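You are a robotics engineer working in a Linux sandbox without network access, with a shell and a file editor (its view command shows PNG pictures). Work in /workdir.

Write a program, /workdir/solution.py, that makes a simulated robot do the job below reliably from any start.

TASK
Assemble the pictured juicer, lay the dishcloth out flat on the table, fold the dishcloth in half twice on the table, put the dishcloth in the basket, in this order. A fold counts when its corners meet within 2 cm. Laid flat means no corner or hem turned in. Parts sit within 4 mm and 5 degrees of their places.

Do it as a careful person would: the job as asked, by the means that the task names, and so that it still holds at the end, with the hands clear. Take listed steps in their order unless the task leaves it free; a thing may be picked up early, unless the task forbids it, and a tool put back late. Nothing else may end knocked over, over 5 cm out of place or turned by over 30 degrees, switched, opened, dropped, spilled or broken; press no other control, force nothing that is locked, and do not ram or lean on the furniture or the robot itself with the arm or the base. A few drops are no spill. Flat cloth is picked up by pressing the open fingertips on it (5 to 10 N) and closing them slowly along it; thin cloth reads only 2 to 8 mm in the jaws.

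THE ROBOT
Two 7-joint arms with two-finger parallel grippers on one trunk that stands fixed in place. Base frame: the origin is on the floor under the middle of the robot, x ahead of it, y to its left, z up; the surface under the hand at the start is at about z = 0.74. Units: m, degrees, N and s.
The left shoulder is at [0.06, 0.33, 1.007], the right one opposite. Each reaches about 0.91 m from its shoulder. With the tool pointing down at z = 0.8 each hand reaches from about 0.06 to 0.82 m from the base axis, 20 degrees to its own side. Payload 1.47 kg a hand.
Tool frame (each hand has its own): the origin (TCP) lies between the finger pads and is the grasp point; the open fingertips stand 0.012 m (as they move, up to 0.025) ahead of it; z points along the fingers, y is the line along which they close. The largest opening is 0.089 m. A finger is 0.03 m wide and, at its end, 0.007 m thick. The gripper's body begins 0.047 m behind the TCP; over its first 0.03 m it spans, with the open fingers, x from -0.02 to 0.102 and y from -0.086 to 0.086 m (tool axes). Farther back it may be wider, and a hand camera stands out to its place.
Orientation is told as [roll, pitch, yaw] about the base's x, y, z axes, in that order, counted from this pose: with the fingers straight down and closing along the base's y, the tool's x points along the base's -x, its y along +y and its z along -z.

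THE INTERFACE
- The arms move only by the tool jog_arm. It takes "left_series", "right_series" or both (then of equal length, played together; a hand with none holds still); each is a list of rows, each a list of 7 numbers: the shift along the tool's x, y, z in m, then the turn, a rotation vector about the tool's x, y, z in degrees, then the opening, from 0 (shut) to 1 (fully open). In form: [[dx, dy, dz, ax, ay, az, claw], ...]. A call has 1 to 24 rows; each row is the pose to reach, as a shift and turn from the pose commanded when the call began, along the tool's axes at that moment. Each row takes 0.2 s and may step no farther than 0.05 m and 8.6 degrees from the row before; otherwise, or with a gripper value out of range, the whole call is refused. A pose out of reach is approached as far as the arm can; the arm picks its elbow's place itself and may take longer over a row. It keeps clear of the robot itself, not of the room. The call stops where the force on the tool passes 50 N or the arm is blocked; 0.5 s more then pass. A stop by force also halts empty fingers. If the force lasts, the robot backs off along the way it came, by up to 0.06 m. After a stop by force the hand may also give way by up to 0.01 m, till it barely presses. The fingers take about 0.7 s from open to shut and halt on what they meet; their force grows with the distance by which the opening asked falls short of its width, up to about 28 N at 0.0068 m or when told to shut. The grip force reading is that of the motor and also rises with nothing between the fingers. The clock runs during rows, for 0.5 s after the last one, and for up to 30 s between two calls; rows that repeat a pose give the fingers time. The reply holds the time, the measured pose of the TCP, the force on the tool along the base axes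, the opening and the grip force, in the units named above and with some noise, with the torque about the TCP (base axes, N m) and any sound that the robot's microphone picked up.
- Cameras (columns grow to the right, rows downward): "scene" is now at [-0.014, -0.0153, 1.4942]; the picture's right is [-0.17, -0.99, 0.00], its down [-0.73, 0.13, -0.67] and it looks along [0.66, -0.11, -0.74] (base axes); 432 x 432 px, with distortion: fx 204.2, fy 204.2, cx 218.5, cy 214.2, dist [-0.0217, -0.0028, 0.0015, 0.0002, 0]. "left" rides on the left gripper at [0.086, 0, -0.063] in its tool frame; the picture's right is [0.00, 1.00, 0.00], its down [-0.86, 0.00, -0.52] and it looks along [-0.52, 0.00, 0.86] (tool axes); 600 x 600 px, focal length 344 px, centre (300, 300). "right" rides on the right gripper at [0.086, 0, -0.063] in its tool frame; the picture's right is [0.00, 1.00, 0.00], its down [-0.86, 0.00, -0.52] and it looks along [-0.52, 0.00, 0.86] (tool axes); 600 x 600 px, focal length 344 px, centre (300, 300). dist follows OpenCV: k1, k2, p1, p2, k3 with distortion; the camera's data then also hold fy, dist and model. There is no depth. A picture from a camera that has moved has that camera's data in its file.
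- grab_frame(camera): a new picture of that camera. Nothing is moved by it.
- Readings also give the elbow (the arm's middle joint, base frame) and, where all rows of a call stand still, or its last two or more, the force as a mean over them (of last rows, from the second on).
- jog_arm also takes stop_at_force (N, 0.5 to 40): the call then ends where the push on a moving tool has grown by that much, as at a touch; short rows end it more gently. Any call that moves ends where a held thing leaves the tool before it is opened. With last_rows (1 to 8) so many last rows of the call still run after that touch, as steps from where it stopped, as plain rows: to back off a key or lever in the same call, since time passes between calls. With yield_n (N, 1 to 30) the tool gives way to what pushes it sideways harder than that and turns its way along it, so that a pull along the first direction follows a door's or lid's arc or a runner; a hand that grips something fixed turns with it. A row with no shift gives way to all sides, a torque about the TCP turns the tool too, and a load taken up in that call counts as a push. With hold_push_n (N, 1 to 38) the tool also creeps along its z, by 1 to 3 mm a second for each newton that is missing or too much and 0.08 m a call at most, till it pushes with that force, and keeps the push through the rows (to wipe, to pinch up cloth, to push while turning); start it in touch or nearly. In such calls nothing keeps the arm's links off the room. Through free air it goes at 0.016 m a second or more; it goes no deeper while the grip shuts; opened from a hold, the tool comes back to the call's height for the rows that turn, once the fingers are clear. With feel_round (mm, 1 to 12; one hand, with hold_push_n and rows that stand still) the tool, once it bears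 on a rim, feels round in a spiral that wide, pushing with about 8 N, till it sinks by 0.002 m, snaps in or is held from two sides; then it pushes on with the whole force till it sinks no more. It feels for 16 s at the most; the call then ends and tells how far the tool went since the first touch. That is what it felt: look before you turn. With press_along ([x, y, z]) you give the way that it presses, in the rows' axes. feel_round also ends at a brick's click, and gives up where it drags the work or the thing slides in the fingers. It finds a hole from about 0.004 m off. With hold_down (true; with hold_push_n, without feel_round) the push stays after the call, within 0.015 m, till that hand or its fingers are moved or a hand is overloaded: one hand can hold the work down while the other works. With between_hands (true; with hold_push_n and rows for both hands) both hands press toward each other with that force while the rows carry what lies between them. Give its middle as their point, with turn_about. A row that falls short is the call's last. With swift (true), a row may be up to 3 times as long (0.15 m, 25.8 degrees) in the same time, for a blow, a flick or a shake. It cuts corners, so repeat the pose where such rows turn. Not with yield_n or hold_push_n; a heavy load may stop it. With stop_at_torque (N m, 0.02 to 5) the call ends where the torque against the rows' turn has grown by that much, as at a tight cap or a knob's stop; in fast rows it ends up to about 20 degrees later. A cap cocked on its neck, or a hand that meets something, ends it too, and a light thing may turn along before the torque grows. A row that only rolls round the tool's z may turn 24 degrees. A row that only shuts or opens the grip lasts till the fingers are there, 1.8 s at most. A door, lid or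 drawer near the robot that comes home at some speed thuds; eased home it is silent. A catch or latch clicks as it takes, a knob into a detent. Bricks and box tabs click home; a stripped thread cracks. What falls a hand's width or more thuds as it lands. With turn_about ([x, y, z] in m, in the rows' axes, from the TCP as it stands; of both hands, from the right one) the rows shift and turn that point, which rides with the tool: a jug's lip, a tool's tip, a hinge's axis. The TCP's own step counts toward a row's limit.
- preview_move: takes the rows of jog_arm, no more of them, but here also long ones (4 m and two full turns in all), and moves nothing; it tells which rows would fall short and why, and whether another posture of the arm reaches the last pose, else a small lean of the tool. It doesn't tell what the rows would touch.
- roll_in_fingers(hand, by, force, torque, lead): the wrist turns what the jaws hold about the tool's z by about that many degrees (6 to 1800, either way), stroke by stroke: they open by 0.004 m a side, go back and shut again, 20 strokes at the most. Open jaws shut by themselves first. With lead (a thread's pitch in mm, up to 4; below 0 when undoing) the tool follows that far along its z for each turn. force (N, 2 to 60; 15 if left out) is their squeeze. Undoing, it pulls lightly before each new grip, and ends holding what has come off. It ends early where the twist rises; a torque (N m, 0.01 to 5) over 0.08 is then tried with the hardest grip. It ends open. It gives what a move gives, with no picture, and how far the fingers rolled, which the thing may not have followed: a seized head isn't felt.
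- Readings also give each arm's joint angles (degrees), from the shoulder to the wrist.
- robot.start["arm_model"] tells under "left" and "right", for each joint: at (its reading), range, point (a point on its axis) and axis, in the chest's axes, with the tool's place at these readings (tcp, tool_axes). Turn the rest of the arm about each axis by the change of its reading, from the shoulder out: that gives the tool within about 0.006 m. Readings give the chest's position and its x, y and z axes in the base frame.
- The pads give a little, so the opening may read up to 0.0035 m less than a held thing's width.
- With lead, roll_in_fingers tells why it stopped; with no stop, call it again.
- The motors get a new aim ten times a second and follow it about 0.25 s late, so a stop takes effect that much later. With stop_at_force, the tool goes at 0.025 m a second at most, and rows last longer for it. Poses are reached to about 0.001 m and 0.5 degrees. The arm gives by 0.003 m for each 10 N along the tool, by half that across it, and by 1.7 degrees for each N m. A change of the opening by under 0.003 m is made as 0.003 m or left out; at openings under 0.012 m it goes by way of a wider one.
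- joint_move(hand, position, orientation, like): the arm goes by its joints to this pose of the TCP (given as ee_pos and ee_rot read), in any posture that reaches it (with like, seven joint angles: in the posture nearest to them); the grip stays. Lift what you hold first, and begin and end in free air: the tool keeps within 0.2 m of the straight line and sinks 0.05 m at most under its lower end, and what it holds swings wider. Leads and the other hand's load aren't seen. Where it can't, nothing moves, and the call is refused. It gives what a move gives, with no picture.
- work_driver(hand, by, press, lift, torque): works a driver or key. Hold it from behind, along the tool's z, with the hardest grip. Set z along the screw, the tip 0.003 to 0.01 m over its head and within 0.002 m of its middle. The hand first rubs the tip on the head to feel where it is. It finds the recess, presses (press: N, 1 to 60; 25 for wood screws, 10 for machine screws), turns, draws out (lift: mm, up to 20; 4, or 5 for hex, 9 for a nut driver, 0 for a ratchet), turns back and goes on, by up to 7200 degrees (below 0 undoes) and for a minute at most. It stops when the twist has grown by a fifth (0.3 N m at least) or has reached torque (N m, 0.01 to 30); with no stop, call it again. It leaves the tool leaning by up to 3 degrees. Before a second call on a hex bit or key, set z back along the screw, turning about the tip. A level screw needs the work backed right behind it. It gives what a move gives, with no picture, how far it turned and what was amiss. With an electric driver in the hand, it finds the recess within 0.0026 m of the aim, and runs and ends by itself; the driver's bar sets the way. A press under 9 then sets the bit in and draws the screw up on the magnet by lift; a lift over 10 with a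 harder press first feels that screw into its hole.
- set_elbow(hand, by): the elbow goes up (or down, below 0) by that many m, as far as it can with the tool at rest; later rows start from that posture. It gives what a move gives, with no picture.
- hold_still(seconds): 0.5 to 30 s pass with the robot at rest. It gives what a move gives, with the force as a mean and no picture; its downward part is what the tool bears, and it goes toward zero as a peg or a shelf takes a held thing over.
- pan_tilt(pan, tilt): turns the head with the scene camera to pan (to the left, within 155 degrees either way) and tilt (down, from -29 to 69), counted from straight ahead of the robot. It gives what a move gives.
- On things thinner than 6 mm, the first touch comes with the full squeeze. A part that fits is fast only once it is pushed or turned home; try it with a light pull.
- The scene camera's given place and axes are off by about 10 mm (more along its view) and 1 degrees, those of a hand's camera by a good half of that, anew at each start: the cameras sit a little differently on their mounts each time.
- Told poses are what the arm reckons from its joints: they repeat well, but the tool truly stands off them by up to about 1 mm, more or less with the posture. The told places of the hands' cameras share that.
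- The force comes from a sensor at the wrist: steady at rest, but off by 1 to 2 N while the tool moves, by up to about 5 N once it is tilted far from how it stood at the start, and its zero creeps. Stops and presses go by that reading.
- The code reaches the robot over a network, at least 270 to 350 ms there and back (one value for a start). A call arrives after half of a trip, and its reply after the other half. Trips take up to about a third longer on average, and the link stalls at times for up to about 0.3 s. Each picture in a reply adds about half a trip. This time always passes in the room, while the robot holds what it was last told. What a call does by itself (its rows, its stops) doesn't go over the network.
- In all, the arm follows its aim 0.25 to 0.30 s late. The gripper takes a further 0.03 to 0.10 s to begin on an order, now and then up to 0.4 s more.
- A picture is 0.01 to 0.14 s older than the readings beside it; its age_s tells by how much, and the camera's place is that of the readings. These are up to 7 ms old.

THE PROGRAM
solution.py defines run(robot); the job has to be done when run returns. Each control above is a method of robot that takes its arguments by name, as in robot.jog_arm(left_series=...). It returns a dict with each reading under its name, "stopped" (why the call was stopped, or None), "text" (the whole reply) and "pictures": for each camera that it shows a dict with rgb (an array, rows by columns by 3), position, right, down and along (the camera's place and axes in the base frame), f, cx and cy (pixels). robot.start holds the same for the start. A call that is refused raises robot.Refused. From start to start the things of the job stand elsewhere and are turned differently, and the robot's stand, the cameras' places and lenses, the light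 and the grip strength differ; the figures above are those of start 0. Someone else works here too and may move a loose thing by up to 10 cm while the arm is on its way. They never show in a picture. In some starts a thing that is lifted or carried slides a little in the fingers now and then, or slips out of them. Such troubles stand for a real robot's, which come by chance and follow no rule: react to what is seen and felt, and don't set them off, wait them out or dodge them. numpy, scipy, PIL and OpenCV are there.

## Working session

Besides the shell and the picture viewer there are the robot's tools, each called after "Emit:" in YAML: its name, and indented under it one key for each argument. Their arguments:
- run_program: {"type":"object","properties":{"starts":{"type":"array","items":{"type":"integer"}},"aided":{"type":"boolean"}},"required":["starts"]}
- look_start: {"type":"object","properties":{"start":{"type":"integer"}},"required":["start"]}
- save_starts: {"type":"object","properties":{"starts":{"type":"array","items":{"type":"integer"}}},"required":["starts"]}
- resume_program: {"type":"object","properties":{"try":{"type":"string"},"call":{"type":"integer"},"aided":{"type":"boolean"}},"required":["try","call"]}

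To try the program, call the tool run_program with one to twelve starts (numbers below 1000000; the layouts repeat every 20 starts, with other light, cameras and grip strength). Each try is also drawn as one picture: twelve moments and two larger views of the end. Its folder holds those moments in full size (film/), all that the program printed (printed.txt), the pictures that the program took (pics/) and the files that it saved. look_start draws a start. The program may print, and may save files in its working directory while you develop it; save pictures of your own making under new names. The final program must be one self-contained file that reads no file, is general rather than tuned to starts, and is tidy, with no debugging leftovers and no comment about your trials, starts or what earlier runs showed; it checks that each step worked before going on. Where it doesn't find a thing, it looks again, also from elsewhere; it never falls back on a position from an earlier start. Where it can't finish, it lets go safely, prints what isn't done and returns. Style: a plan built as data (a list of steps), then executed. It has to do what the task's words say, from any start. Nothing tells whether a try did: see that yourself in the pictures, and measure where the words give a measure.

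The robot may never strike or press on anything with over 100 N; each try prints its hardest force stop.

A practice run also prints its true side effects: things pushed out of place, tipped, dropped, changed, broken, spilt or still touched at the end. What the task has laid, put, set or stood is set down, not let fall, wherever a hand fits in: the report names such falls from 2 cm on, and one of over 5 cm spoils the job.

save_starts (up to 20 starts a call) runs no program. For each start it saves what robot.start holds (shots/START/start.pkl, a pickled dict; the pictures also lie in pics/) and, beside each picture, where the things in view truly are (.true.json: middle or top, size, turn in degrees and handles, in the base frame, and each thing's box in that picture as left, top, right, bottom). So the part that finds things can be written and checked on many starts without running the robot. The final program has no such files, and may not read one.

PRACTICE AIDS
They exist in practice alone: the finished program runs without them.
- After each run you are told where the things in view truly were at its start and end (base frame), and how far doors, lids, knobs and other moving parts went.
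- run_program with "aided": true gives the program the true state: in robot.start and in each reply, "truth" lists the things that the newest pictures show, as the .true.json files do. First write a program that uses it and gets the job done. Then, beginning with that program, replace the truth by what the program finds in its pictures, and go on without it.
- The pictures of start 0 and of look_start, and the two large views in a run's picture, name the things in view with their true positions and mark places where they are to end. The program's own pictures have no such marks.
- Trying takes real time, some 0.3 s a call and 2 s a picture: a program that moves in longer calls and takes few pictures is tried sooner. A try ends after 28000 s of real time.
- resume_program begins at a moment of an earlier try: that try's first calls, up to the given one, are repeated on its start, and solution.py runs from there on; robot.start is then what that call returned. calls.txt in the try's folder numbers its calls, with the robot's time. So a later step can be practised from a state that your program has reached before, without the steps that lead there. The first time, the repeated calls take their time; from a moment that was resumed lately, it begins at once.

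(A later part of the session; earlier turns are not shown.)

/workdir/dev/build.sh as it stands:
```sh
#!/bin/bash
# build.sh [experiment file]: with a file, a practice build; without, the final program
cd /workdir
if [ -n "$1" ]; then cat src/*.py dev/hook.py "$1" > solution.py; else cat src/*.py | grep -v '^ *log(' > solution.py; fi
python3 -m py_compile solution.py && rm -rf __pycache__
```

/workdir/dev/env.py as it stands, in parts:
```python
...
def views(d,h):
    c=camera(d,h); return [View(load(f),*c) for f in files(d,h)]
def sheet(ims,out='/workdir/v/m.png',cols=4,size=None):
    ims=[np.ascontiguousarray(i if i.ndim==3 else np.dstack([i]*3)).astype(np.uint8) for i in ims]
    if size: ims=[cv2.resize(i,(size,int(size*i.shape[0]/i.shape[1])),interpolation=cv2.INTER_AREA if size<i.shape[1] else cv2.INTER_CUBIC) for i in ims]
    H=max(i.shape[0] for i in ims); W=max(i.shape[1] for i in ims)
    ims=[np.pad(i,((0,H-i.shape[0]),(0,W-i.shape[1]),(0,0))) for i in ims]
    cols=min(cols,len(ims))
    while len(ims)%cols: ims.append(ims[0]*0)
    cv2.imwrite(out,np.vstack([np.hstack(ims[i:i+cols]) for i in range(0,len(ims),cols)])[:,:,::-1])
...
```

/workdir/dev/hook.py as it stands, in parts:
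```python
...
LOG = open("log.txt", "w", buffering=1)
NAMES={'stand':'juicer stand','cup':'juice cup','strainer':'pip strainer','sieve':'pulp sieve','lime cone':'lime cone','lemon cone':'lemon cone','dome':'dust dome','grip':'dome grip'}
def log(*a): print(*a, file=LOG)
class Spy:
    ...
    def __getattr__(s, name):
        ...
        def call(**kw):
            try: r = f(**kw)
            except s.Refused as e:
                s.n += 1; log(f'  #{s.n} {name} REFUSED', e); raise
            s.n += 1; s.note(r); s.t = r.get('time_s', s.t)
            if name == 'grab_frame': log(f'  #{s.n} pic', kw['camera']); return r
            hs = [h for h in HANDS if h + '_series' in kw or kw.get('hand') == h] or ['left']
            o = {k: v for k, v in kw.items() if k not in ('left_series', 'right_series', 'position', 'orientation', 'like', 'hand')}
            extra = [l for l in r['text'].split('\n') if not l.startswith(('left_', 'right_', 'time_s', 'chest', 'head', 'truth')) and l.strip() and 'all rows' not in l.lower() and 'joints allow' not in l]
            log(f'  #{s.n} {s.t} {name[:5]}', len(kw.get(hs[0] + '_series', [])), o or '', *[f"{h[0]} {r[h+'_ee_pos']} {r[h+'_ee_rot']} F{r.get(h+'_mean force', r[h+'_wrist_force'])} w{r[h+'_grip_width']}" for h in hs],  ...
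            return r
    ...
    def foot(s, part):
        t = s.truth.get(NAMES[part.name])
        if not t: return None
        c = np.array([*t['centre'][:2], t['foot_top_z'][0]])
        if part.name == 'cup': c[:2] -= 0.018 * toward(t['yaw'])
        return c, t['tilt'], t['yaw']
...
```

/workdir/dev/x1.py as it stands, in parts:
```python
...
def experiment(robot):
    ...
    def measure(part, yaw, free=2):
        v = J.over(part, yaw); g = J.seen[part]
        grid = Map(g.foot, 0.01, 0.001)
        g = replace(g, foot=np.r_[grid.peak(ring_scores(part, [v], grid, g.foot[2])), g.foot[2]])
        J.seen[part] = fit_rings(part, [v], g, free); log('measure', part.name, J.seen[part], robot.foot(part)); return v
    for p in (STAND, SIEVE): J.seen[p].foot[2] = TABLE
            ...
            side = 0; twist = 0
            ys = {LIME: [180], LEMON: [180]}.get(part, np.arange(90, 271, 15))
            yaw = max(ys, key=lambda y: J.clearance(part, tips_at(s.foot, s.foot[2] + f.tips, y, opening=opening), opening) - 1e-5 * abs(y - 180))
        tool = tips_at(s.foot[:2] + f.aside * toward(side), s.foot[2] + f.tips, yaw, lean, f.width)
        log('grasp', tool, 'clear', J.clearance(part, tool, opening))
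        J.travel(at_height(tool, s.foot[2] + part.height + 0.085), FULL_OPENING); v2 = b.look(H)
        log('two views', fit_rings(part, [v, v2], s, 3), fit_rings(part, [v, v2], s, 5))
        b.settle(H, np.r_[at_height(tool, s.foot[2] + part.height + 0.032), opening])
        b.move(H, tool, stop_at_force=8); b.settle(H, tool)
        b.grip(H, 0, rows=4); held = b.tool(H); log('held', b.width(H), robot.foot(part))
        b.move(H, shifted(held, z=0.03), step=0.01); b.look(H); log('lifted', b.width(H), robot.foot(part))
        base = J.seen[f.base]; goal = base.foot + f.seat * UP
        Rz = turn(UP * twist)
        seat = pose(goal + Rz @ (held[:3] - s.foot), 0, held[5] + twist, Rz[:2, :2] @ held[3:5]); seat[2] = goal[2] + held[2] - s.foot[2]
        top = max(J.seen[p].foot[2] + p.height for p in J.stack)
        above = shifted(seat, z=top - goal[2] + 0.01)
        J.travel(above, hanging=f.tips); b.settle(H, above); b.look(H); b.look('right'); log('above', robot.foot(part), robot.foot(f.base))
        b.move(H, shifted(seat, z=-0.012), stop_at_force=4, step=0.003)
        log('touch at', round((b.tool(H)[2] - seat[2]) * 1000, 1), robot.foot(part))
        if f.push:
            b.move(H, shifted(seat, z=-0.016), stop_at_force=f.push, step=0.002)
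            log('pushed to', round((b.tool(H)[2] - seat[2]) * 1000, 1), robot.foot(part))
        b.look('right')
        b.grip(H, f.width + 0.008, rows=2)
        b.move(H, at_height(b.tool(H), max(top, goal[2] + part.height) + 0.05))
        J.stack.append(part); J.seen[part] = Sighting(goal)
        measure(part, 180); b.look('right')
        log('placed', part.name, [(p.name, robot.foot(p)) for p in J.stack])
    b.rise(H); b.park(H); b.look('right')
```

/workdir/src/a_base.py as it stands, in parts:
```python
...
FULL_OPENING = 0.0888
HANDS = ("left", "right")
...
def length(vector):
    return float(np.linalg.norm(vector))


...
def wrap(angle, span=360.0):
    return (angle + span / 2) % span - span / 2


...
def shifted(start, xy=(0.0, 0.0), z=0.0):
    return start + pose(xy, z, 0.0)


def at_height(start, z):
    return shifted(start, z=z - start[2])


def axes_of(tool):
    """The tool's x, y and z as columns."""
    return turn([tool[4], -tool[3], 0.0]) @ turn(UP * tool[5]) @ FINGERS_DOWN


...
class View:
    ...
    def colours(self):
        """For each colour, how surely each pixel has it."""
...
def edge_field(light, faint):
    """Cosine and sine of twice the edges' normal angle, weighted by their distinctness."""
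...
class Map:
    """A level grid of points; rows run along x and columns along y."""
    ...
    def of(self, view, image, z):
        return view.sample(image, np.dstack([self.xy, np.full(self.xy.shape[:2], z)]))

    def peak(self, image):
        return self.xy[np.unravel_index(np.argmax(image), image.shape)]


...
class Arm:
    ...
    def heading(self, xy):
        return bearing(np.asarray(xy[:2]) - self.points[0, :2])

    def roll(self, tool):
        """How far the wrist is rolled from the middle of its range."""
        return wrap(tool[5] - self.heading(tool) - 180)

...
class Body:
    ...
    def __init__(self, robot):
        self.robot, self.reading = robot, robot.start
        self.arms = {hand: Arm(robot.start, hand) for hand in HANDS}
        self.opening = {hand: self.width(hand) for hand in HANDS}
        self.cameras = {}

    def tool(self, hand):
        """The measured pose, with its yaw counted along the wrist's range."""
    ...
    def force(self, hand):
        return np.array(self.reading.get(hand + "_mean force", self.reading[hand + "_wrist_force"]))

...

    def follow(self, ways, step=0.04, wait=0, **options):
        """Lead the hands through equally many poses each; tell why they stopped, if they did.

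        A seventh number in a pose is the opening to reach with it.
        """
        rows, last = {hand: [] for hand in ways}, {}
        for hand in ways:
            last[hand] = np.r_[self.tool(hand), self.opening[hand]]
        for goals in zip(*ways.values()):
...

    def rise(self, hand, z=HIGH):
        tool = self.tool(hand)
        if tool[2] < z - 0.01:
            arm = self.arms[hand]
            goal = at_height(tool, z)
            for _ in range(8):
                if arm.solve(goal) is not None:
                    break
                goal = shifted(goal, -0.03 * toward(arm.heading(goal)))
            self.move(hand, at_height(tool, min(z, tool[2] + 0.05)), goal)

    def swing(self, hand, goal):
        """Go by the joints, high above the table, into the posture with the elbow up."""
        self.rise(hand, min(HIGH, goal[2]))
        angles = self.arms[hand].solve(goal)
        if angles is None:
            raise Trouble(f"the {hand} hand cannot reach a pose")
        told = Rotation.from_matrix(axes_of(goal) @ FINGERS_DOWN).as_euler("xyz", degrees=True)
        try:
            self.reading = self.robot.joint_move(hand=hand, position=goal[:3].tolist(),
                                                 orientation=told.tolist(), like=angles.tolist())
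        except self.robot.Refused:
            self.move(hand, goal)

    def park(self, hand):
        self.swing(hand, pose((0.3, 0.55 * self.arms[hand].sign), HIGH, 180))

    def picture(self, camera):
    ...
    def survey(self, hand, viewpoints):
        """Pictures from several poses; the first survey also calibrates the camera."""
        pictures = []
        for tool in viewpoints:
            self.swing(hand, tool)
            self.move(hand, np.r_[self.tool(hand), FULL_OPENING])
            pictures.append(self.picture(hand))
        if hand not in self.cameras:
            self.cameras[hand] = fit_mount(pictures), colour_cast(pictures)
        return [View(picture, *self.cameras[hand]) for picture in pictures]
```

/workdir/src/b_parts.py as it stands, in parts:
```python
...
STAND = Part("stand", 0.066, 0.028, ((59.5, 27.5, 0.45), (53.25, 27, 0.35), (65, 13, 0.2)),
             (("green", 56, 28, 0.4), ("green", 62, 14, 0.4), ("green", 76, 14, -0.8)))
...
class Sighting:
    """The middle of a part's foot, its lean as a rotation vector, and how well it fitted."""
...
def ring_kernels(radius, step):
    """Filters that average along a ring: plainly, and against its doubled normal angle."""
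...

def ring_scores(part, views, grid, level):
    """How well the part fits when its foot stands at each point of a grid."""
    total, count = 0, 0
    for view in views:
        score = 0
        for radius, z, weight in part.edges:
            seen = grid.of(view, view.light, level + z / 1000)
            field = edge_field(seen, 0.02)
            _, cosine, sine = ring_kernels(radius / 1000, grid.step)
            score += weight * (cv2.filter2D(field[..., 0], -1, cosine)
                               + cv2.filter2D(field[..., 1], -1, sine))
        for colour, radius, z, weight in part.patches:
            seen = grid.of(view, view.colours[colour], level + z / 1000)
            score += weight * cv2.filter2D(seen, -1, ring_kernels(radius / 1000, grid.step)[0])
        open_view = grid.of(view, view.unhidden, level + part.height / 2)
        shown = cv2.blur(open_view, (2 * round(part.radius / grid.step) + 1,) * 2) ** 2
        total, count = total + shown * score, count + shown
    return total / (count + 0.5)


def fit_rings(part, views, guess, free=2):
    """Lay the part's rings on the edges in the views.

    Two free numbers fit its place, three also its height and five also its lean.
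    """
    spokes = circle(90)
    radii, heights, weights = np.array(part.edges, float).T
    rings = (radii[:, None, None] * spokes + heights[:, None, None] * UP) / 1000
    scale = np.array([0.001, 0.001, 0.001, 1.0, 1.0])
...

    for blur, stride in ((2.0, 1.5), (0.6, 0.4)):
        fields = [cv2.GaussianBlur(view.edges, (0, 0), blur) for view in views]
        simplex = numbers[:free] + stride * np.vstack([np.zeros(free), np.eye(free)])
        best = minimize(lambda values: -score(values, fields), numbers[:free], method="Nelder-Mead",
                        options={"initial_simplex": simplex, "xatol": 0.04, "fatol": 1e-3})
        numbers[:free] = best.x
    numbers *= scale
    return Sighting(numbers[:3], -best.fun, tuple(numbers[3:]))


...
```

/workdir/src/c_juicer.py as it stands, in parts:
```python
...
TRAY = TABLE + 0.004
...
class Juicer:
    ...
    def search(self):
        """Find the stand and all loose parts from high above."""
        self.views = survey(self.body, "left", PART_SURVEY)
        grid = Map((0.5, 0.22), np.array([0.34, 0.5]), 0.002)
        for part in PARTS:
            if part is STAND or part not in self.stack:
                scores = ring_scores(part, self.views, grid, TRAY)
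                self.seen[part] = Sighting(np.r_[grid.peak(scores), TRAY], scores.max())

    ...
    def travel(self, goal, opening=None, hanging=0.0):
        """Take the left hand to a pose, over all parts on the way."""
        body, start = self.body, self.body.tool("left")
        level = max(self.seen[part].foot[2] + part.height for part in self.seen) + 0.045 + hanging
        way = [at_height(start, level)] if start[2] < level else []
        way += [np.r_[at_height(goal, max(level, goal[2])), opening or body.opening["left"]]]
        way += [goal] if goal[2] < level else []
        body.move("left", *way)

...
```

```bash
cd /workdir && grep -n '=====' runs/009_start3/log.txt; awk '/===== cup/,/===== strainer/' runs/009_start3/log.txt | cut -c1-330; tail -1 runs/009_start3/log.txt
```

```text
42:===== cup
79:===== strainer
116:===== sieve
154:===== lime cone
191:===== lemon cone
227:===== dome
261:===== grip
===== cup
  #41 80.9 jog_a 12  l [0.5223, 0.3809, 0.9108] [0.3, 30.8, 179.8] F[-0.2, -0.1, -0.6] w0.0888   
  #42 pic left
measure cup Sighting(foot=array([0.5651, 0.3825, 0.744 ]), score=np.float64(0.7690615080103664), tilt=(np.float64(0.0), np.float64(0.0))) (array([0.5653, 0.3819, 0.744 ]), 0, 10.0)
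handle 9.5
grasp [  0.5111   0.3735   0.8195   4.4383   0.7427 -80.5   ] clear 0.02
  #43 85.6 jog_a 16  l [0.5117, 0.3726, 0.9039] [4.7, 0.1, -80.0] F[0.3, -0.5, 0.0] w0.0888   
  #44 pic left
two views Sighting(foot=array([0.5652, 0.3819, 0.7437]), score=np.float64(0.6673471745981323), tilt=(np.float64(0.0), np.float64(0.0))) Sighting(foot=array([0.5653, 0.3823, 0.7438]), score=np.float64(0.6739163174952482), tilt=(np.float64(0.5002755769072477), np.float64(-0.1274115710731179)))
  #45 87.7 jog_a 3  l [0.5108, 0.374, 0.8513] [4.4, 0.2, -80.7] F[-0.5, 0.2, -0.7] w0.0277   
  #46 89.0 jog_a 2  l [0.5107, 0.3726, 0.8509] [4.4, 0.2, -80.3] F[-0.1, 0.0, -0.4] w0.0277   
  #47 90.4 jog_a 2  l [0.5112, 0.3741, 0.8506] [4.8, -0.4, -80.8] F[-0.3, -0.4, -0.1] w0.0277   
  #48 92.5 jog_a 1 {'stop_at_force': 8} l [0.511, 0.3741, 0.8196] [4.4, 0.2, -80.2] F[-0.3, -0.3, 0.0] w0.0277   
  #49 93.8 jog_a 2  l [0.5112, 0.3726, 0.82] [4.4, 0.2, -80.7] F[-0.2, -0.2, -0.3] w0.0277   
  #50 95.2 jog_a 2  l [0.5111, 0.3737, 0.8187] [4.4, -0.3, -80.2] F[0.0, 0.1, 0.0] w0.0277   
  #51 96.5 jog_a 2  l [0.5108, 0.3736, 0.8198] [4.4, 0.2, -80.7] F[-0.2, 0.0, -0.2] w0.0277   
  #52 99.4 jog_a 6  l [0.5111, 0.3736, 0.8202] [4.6, 0.2, -80.7] F[-0.08, -0.03, 0.2] w0.0056   
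held 0.0056 (array([0.5633, 0.3809, 0.744 ]), 0, 10.0)
  #53 100.9 jog_a 3  l [0.5106, 0.3741, 0.8495] [4.3, 0.2, -80.6] F[-0.1, 0.0, -1.3] w0.0056   
  #54 pic left
lifted 0.0056 (array([0.5623, 0.3819, 0.772 ]), 1, 10.0)
  #55 105.9 jog_a 18  l [0.4441, 0.0559, 0.8552] [4.7, 0.6, 179.8] F[0.0, -0.5, -1.4] w0.0056   
  #56 107.2 jog_a 2  l [0.4438, 0.055, 0.8536] [4.6, 0.0, 179.8] F[-0.1, -0.1, -1.3] w0.0056   
  #57 108.5 jog_a 2  l [0.4437, 0.0561, 0.854] [4.6, 0.0, 179.8] F[0.0, 0.0, -1.5] w0.0056   
  #58 pic left
  #59 pic right
above (array([0.443, 0.003, 0.776]), 1, -90.0) (array([0.431, 0.   , 0.74 ]), 0, -69.0)
  #60 111.5 jog_a 12 {'stop_at_force': 4} l [0.4435, 0.0561, 0.8448] [4.5, 0.5, 179.8] F[-0.2, -0.1, -1.4] w0.0056 STOP stopped in row 5 (left hand): the force on the tool changed by as much as was asked; the commanded pose now lies on the row's line, as far along as the tool got stopped in row 5 (left hand): the force on the to
touch at 14.6 (array([0.443, 0.003, 0.767]), 1, -90.0)
  #61 pic right
  #62 113.7 jog_a 4  l [0.4437, 0.056, 0.8453] [4.5, 0.6, 179.8] F[-0.28, -0.48, -0.63] w0.014   
  #63 114.8 jog_a 1  l [0.4437, 0.0571, 0.8787] [4.5, 0.6, 179.8] F[-0.2, 0.0, -0.7] w0.014   
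  #64 116.7 jog_a 4  l [0.4024, 0.0001, 0.9211] [0.3, 31.1, 179.8] F[0.1, 0.3, -0.1] w0.0888   
  #65 pic left
measure cup Sighting(foot=array([0.4366, 0.0055, 0.754 ]), score=np.float64(0.6235318382145503), tilt=(np.float64(0.0), np.float64(0.0))) (array([0.442, 0.007, 0.745]), 14, -90.0)
  #66 pic right
placed cup [('stand', (array([0.431, 0.   , 0.74 ]), 0, -69.0)), ('cup', (array([0.442, 0.007, 0.745]), 14, -90.0))]
===== strainer
wall 284 sim 365.7
```

View /workdir/runs/009_start3/film.png

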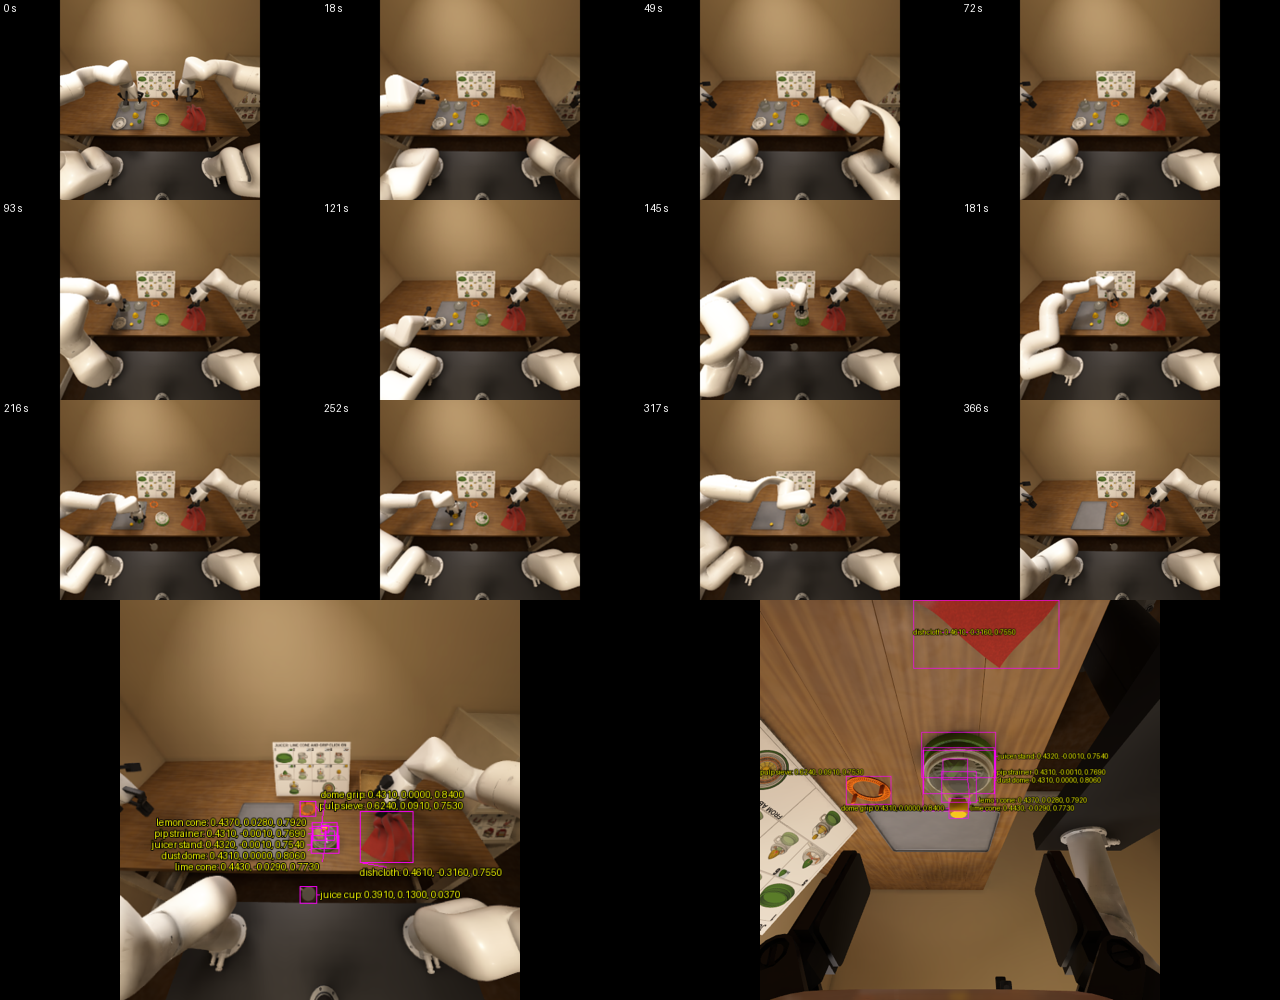

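```bash
cd /workdir && sed -n 36,41p runs/009_start3/log.txt | cut -c1-300; grep -E '^(=====|measure|held|lifted|above|touch|pushed|tab|grasp|two)|STOP' runs/009_start3/log.txt | sed 's/np.float64//g; s/array//g; s/Sighting//g; s/(left hand): the force on the tool changed.*//' | cut -c1-220 | tail -n +11
cat > dev/t2.py <<'E'
exec(open('/workdir/dev/env.py').read())
d='/workdir/runs/009_start3'; V=views(d,'left')
g=Map((0.5,0.22),np.array([0.34,0.5]),0.002)
s=ring_scores(STAND,V[:5],g,TRAY); print(g.peak(s),s.max())
sheet([v.rgb for v in V[:6]]+[np.clip(s*200,0,255)[::-1,::-1]],size=400)
E
python3 dev/t2.py
```

```text
  #36 pic right
  #37 71.6 joint 0  r [0.4321, -0.198, 0.9976] [-0.1, -27.0, 90.0] F[0.3, -0.1, -0.3] w0.0888   
  #38 74.9 joint 0  l [0.3907, 0.0013, 1.0653] [-0.2, 31.0, -180.0] F[-0.1, 0.1, -0.1] w0.0888   
  #39 76.9 jog_a 6  l [0.3913, 0.002, 0.8594] [0.2, 31.4, 179.9] F[0.0, -0.1, -0.3] w0.0888   
  #40 pic left
measure stand Sighting(foot=array([0.4436, 0.001 , 0.74  ]), score=np.float64(0.3598626879239735), tilt=(np.float64(0.0), np.float64(0.0))) (array([0.431, 0.   , 0.74 ]), 0, -69.0)
measure cup (foot=([0.4366, 0.0055, 0.754 ]), score=(0.6235318382145503), tilt=((0.0), (0.0))) (([0.442, 0.007, 0.745]), 14, -90.0)
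===== strainer
measure strainer (foot=([0.3878, 0.3911, 0.744 ]), score=(0.7632819613554054), tilt=((0.0), (0.0))) (([0.388, 0.391, 0.744]), 0, 116.0)
grasp [  0.3878   0.3911   0.7755   0.       0.     180.    ] clear 0.02
two views (foot=([0.3876, 0.391 , 0.7433]), score=(0.7559191924539381), tilt=((0.0), (0.0))) (foot=([0.3877, 0.391 , 0.7433]), score=(0.7561482204549945), tilt=((-0.046062202146052805), (-0.2475335494351844)))
held 0.0101 (([0.388, 0.39 , 0.744]), 0, 116.0)
lifted 0.0101 (([0.388, 0.39 , 0.773]), 0, 116.0)
above (([0.435, 0.005, 0.831]), 1, 101.0) (([0.3809, 0.1151, 0.    ]), 180, 56.0)
touch at -11.5 (([0.436, 0.004, 0.797]), 1, 101.0)
measure strainer (foot=([ 0.4387, -0.0017,  0.816 ]), score=(0.11626642304068084), tilt=((0.0), (0.0))) (([0.435, 0.003, 0.753]), 7, 101.0)
===== sieve
measure sieve (foot=([0.6283, 0.0874, 0.74  ]), score=(0.11653262392333585), tilt=((0.0), (0.0))) (([0.639, 0.078, 0.74 ]), 0, -153.0)
tab 45.0
grasp [ 0.6495  0.1086  0.7726  0.      0.     45.    ] clear 0.02
two views (foot=([0.6264, 0.0851, 0.7397]), score=(0.12168258204934759), tilt=((0.0), (0.0))) (foot=([0.6262, 0.0844, 0.7394]), score=(0.12250008099048398), tilt=((9.463580643712064), (-2.2089181499104313)))
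  #101 172.9 jog_a 1 {'stop_at_force': 8} l [0.6501, 0.1086, 0.7832] [0.0, -0.4, 45.2] F[0.4, 0.0, -0.5] w0.0255 STOP stopped in row 1 
held 0.0 (([0.633, 0.083, 0.74 ]), 0, -153.0)
lifted 0.0 (([0.624, 0.091, 0.74 ]), 0, -154.0)
above (([0.624, 0.091, 0.74 ]), 0, -154.0) (([0.435, 0.003, 0.753]), 7, 101.0)
touch at -12.1 (([0.624, 0.091, 0.74 ]), 0, -154.0)
measure sieve (foot=([0.448 , 0.0028, 0.82  ]), score=(0.23527870058039105), tilt=((0.0), (0.0))) (([0.624, 0.091, 0.74 ]), 0, -154.0)
===== lime cone
measure lime cone (foot=([0.4103, 0.2118, 0.744 ]), score=(0.7997570222867827), tilt=((0.0), (0.0))) (([0.41 , 0.212, 0.744]), 0, -90.0)
grasp [  0.4103   0.2118   0.7727   0.       0.     180.    ] clear 0.014236692852377233
two views (foot=([0.4101, 0.2118, 0.7448]), score=(0.7656986864878814), tilt=((0.0), (0.0))) (foot=([0.4098, 0.2117, 0.7449]), score=(0.7702840177791919), tilt=((-0.07563762075829866), (0.995908733148976)))
held 0.0381 (([0.41 , 0.211, 0.744]), 0, -90.0)
lifted 0.0381 (([0.41 , 0.211, 0.774]), 0, -90.0)
above (([ 0.438, -0.002,  0.856]), 0, -100.0) (([0.435, 0.003, 0.753]), 7, 101.0)
touch at -12.0 (([ 0.438, -0.002,  0.808]), 0, -99.0)
pushed to -16.3 (([ 0.439, -0.001,  0.804]), 0, -100.0)
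measure lime cone (foot=([ 0.4365, -0.0284,  0.82  ]), score=(0.33196260197818644), tilt=((0.0), (0.0))) (([ 0.441, -0.031,  0.755]), 104, 116.0)
===== lemon cone
measure lemon cone (foot=([0.4702, 0.2602, 0.744 ]), score=(0.8488778157885183), tilt=((0.0), (0.0))) (([0.47 , 0.26 , 0.744]), 0, -90.0)
grasp [  0.4702   0.2602   0.77     0.       0.     180.    ] clear 0.003999999999999948
two views (foot=([0.4701, 0.2601, 0.744 ]), score=(0.797812564232568), tilt=((0.0), (0.0))) (foot=([0.47  , 0.2601, 0.7441]), score=(0.7976991208953526), tilt=((0.036312254038991486), (0.057931408129726365)))
held 0.058 (([0.47 , 0.26 , 0.744]), 0, -90.0)
lifted 0.058 (([0.47 , 0.26 , 0.774]), 0, -90.0)
above (([ 0.438, -0.003,  0.864]), 0, -90.0) (([0.434, 0.003, 0.753]), 7, 101.0)
touch at -12.4 (([ 0.439, -0.001,  0.807]), 0, -90.0)
measure lemon cone (foot=([0.4274, 0.0052, 0.82  ]), score=(0.3809223039903408), tilt=((0.0), (0.0))) (([0.436, 0.011, 0.763]), 45, -90.0)
===== dome
measure dome (foot=([0.5876, 0.2405, 0.744 ]), score=(0.6697133139698944), tilt=((0.0), (0.0))) (([0.587, 0.24 , 0.744]), 0, -90.0)
grasp [  0.5876   0.2405   0.825    0.       0.     180.    ] clear 0.02
two views (foot=([0.5874, 0.2403, 0.7447]), score=(0.6360249463826263), tilt=((0.0), (0.0))) (foot=([0.5874, 0.2402, 0.7447]), score=(0.6361678094477288), tilt=((-0.09120585816440747), (-0.045915394159380014)))
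held 0.012 (([0.587, 0.24 , 0.744]), 0, -90.0)
lifted 0.012 (([0.586, 0.241, 0.775]), 0, -90.0)
above (([ 0.438, -0.001,  0.884]), 0, -90.0) (([0.434, 0.002, 0.753]), 6, 101.0)
touch at -12.2 (([ 0.438, -0.002,  0.82 ]), 0, -90.0)
measure dome (foot=([0.4313, 0.0022, 0.832 ]), score=(0.3203501762997376), tilt=((0.0), (0.0))) (([0.431, 0.   , 0.772]), 0, -90.0)
===== grip
measure grip (foot=([0.375 , 0.2761, 0.744 ]), score=(0.8594364701739408), tilt=((0.0), (0.0))) (([0.375, 0.276, 0.744]), 0, -90.0)
grasp [  0.375    0.2761   0.7731   0.       0.     180.    ] clear 0.02
two views (foot=([0.3749, 0.2758, 0.7445]), score=(0.8271467952529432), tilt=((0.0), (0.0))) (foot=([0.3742, 0.2761, 0.7444]), score=(0.8297173469624168), tilt=((0.8994692939895313), (2.138007702518417)))
held 0.0288 (([0.375, 0.276, 0.744]), 0, -90.0)
lifted 0.0288 (([0.374, 0.276, 0.774]), 0, -90.0)
above (([0.43 , 0.003, 0.911]), 0, -90.0) (([0.431, 0.   , 0.772]), 0, -90.0)
touch at -11.8 (([0.431, 0.002, 0.874]), 0, -90.0)
pushed to -15.7 (([0.431, 0.002, 0.87 ]), 0, -90.0)
measure grip (foot=([0.4337, 0.0032, 0.886 ]), score=(0.3259504399179242), tilt=((0.0), (0.0))) (([0.431, 0.   , 0.828]), 0, -90.0)
[0.432 0.002] 1.3843275
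```

View /workdir/v/m.png

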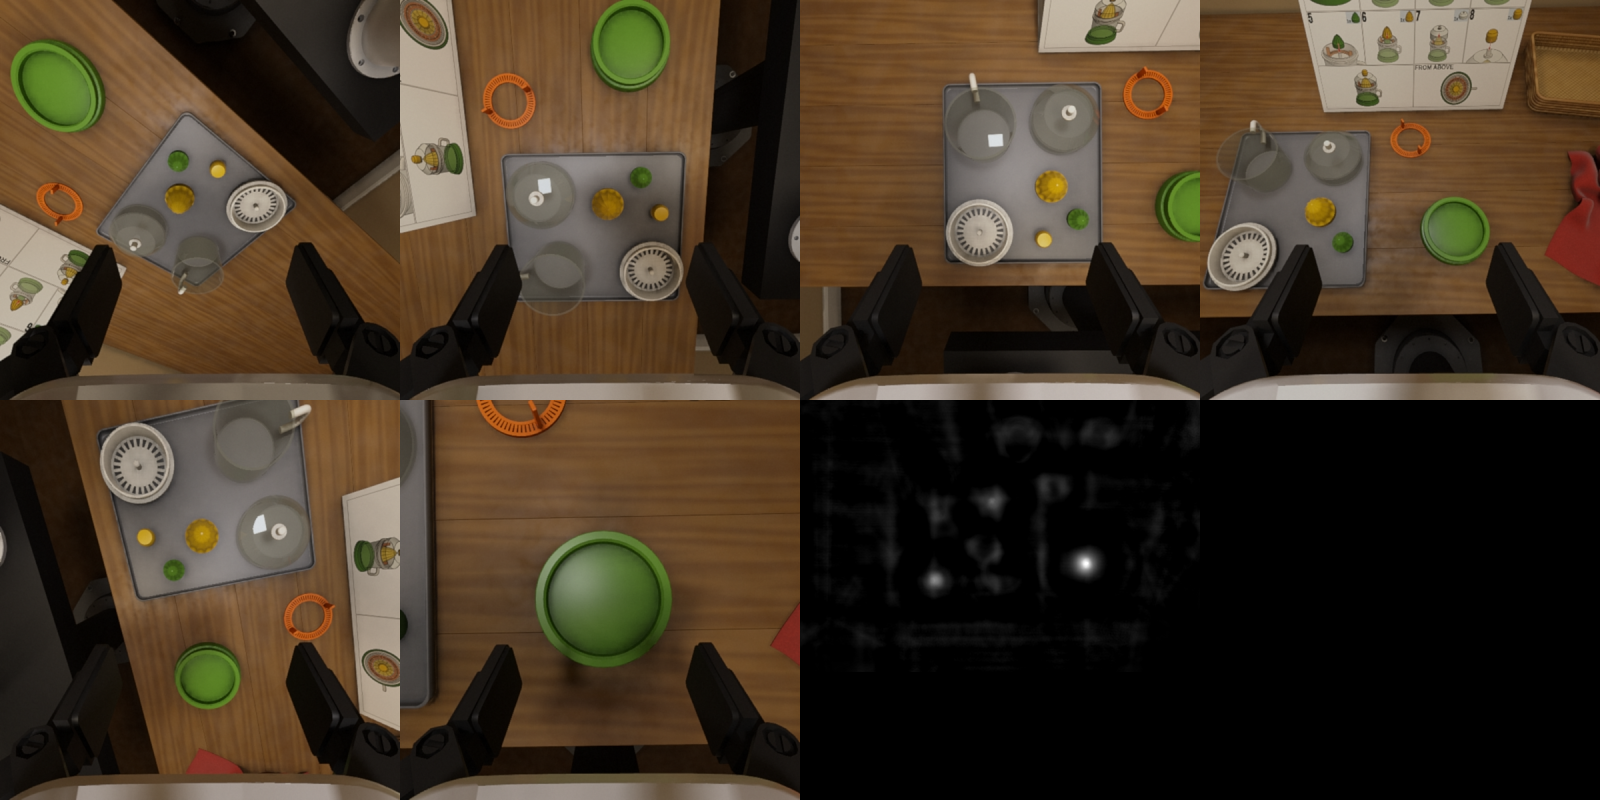

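```bash
cd /workdir && python3 - <<'E'
s=open('src/b_parts.py').read()
a=s.index('def ring_scores'); b=s.index('def fit_rings')
s=s[:a]+'''def scan_rings(part, views, foot, reach, step=0.0015):
    """The place within reach of a foot, and at its height, where the part fits best."""
    margin = part.radius + 0.014
    grid = Map(foot, np.add(reach, margin), step)
    total, count = 0, 0
    for view in views:
        score = 0
        for radius, z, weight in part.edges:
            field = edge_field(grid.of(view, view.light, foot[2] + z / 1000), 0.02)
            _, cosine, sine = ring_kernels(radius / 1000, step)
            score += weight * (cv2.filter2D(field[..., 0], -1, cosine)
                               + cv2.filter2D(field[..., 1], -1, sine))
        for colour, radius, z, weight in part.patches:
            seen = grid.of(view, view.colours[colour], foot[2] + z / 1000)
            score += weight * cv2.filter2D(seen, -1, ring_kernels(radius / 1000, step)[0])
        unhidden = grid.of(view, view.unhidden, foot[2] + part.height / 2)
        shown = cv2.blur(unhidden, (2 * round(part.radius / step) + 1,) * 2) ** 2
        total, count = total + shown * score, count + shown
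    scores = np.where((abs(grid.xy - foot[:2]) <= reach).all(2), total / (count + 0.3), -1)
    return Sighting(np.r_[grid.peak(scores), foot[2]], float(scores.max()))


'''+s[b:]
s=s.replace("return Sighting(numbers[:3], -best.fun, tuple(numbers[3:]))","return Sighting(numbers[:3], -float(best.fun), tuple(numbers[3:].tolist()))")
open('src/b_parts.py','w').write(s)

s=open('src/c_juicer.py').read()
s=s.replace('''        grid = Map((0.5, 0.22), np.array([0.34, 0.5]), 0.002)
''','')
s=s.replace('''                scores = ring_scores(part, self.views, grid, TRAY)
                self.seen[part] = Sighting(np.r_[grid.peak(scores), TRAY], scores.max())''','''                self.seen[part] = scan_rings(part, self.views, np.array([0.5, 0.22, TRAY]), (0.3, 0.44), 0.002)''')
s=s.replace("+ 0.045 + hanging","+ 0.065 + hanging").replace('body.tool("left")\n        level','body.aim["left"]\n        level')
open('src/c_juicer.py','w').write(s)

s=open('src/a_base.py').read()
s=s.replace('''        self.cameras = {}

    def tool''','''        self.aim = {hand: self.tool(hand) for hand in HANDS}
        self.cameras = {}

    def tool''')
a=s.index('    def follow('); b=s.index('    def rise(')
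s=s[:a]+'''    def rows(self, ways, step):
        """Cut the ways into rows that the hands play together."""
        rows = {hand: [np.r_[self.aim[hand], self.opening[hand]]] for hand in ways}
        for goals in zip(*ways.values()):
            spans = {}
            for hand, goal in zip(ways, goals):
                arm, last = self.arms[hand], rows[hand][-1]
                span = np.r_[goal, last[6]][:7] - last
                span[5] = wrap(span[5])
                if abs(span[5]) > 20:
                    span[5] = arm.heading(goal) + 180 + arm.roll(goal) - last[5]
                spans[hand] = span
            count = max(math.ceil(max(length(span[:3]) / step, (length(span[3:5]) + abs(span[5])) / 8.4, 1))
                        for span in spans.values())
            for hand, span in spans.items():
                rows[hand] += list(np.linspace(rows[hand][-1], rows[hand][-1] + span, count + 1)[1:])
        return {hand: series[1:] for hand, series in rows.items()}

    def follow(self, ways, step=0.04, wait=0, **options):
        """Lead the hands through equally many poses each; tell why they stopped, if they did.

        A seventh number in a pose is the opening to reach with it.
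        """
        rows = {hand: series + series[-1:] * wait for hand, series in self.rows(ways, step).items()}
        for first in range(0, max(map(len, rows.values())), 24):
            series = {}
            for hand in ways:
                base, axes = self.aim[hand], axes_of(self.aim[hand])
                series[hand + "_series"] = [
                    [*((row[:3] - base[:3]) @ axes).tolist(),
                     *Rotation.from_matrix(axes.T @ axes_of(row)).as_rotvec(degrees=True).tolist(),
                     float(np.clip(row[6] / FULL_OPENING, 0, 1))] for row in rows[hand][first:first + 24]]
            self.reading = self.robot.jog_arm(**series, **options)
            for hand in ways:
                self.note_end(hand, rows[hand][first:first + 24], "hold_push_n" in options)
            if self.reading["stopped"]:
                break
        return self.reading["stopped"]

    def note_end(self, hand, rows, crept):
        """Keep track of the commanded pose, which the next call's rows count from."""
        tool, end = self.tool(hand), rows[-1].copy()
        if self.reading["stopped"]:
            way = np.array([np.r_[self.aim[hand], self.opening[hand]], *rows])
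            way = np.linspace(way[:-1], way[1:], 50, axis=1).reshape(-1, 7)[::-1]
            end = way[np.argmin(np.linalg.norm((way[:, :6] - tool) * [1, 1, 1, 0.001, 0.001, 0.001], axis=1))]
        unloaded = tool[:3] - 0.0003 * self.force(hand) * (length(self.force(hand)) > 3)
        if crept:
            along = axes_of(end)[:, 2]
            end[:3] += along * (along @ (unloaded - end[:3]))
        if length(end[:3] - unloaded) > 0.004 or length(end[3:6] - tool[3:]) > 3:
            end[:6] = np.r_[unloaded, tool[3:]]
        self.aim[hand], self.opening[hand] = end[:6], end[6]

    def move(self, hand, *goals, **options):
        return self.follow({hand: goals}, **options)

    def settle(self, hand, goal):
        """Go to a pose in free air and take up what is left of the miss."""
        self.move(hand, goal, wait=1)
        for _ in range(2):
            miss = self.tool(hand)[:3] - goal[:3]
            if length(miss) < 0.0009:
                break
            self.aim[hand][:3] += 0.7 * miss
            self.move(hand, goal, wait=1)

    def grip(self, hand, opening, rows=1):
        openings = np.linspace(self.opening[hand], opening, rows + 1)[1:]
        self.move(hand, *(np.r_[self.aim[hand], each] for each in openings), wait=2)

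'''+s[b:]
s=s.replace('''        tool = self.tool(hand)
        if tool[2] < z - 0.01:''','''        tool = self.aim[hand]
        if tool[2] < z - 0.01:''')
s=s.replace('''like=angles.tolist())
        except self.robot.Refused:
            self.move(hand, goal)''','''like=angles.tolist())
        except self.robot.Refused:
            self.move(hand, goal)
        else:
            self.aim[hand] = self.tool(hand)
            self.note_end(hand, [np.r_[goal[:5], self.aim[hand][5] + wrap(goal[5] - self.aim[hand][5]),
                                       self.opening[hand]]], False)''')
s=s.replace('''            self.move(hand, np.r_[self.tool(hand), FULL_OPENING])
''','''            if self.opening[hand] < FULL_OPENING - 0.004:
                self.grip(hand, FULL_OPENING)
''')
open('src/a_base.py','w').write(s)

s=open('dev/x1.py').read()
s=s.replace('''        grid = Map(g.foot, 0.01, 0.001)
        g = replace(g, foot=np.r_[grid.peak(ring_scores(part, [v], grid, g.foot[2])), g.foot[2]])
''','''        g = scan_rings(part, [v], g.foot, 0.01)
''')
s=s.replace("b.settle(H, tool)\n","pass\n").replace("b.move(H, shifted(held, z=0.03)","b.move(H, shifted(b.aim[H], z=0.03)").replace("at_height(b.tool(H), max","at_height(b.aim[H], max")
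s=s.replace("        log('placed', part.name","        if J.seen[part].score < 0.3: break\n        log('placed', part.name")
open('dev/x1.py','w').write(s)
s=open('dev/hook.py').read()
s=s.replace("'STOP ' + r['stopped'] if r['stopped'] else '', ' | '.join(extra)[:300]","'STOP ' + r['stopped'].split('; the commanded')[0].replace('the force on the tool changed by as much as was asked','force') if r['stopped'] else '', ' | '.join(l for l in extra if not (r['stopped'] and l[:15] in r['stopped']))[:300]")
s=s.replace("def log(*a): print(*a, file=LOG)","def log(*a): print(' '.join(map(str,a)).replace('np.float64','').replace('array','').replace('Sighting',''), file=LOG)")
open('dev/hook.py','w').write(s)
E
dev/build.sh dev/x1.py
```

```text
(no output)
```

Emit:
run_program:
  starts: [3]
  aided: true

```text
start 3: the program ran to its end; ended at 305 s after 176 calls; force stops 0; side effects: none; picture: runs/010_start3/film.png
truly, at the start (base frame, m): juicer stand middle [0.431, 0.0, 0.754], turned -69.0 degrees; juice cup middle [0.583, 0.385, 0.781], turned 10.0 degrees; pip strainer middle [0.388, 0.391, 0.757], turned 116.0 degrees; pulp sieve middle [0.639, 0.078, 0.753], turned -153.0 degrees; lemon cone middle [0.47, 0.26, 0.771], turned -90.0 degrees; dust dome middle [0.587, 0.24, 0.778], turned -90.0 degrees; lime cone middle [0.41, 0.212, 0.761], turned -90.0 degrees; dome grip middle [0.375, 0.276, 0.755], turned -90.0 degrees; dishcloth middle [0.461, -0.316, 0.755], its own corners [[0.603, -0.265, 0.741], [0.547, -0.415, 0.741], [0.363, -0.303, 0.744], [0.382, -0.164, 0.741]], 42% lying open; table top [0.685, 0.215, 0.74], turned 90.0 degrees; linen tray top [0.8, -0.346, 0.745], turned -98.0 degrees; draining tray middle [0.495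, 0.312, 0.746], turned -90.0 degrees
truly, at the end (base frame, m): juicer stand middle [0.431, 0.0, 0.754], turned -69.0 degrees; juice cup middle [0.433, -0.018, 0.793], turned -90.0 degrees; pip strainer middle [0.433, -0.001, 0.832], turned 117.0 degrees; pulp sieve middle [0.433, 0.0, 0.836], turned -86.0 degrees; lemon cone middle [0.432, 0.0, 0.85], turned -90.0 degrees; dust dome middle [0.433, 0.0, 0.869], turned -90.0 degrees; dome grip middle [0.433, 0.0, 0.902], turned -90.0 degrees; dishcloth middle [0.461, -0.316, 0.755], its own corners [[0.603, -0.265, 0.741], [0.547, -0.415, 0.741], [0.363, -0.303, 0.744], [0.382, -0.164, 0.741]], 42% lying open; table top [0.685, 0.215, 0.74], turned 90.0 degrees
```

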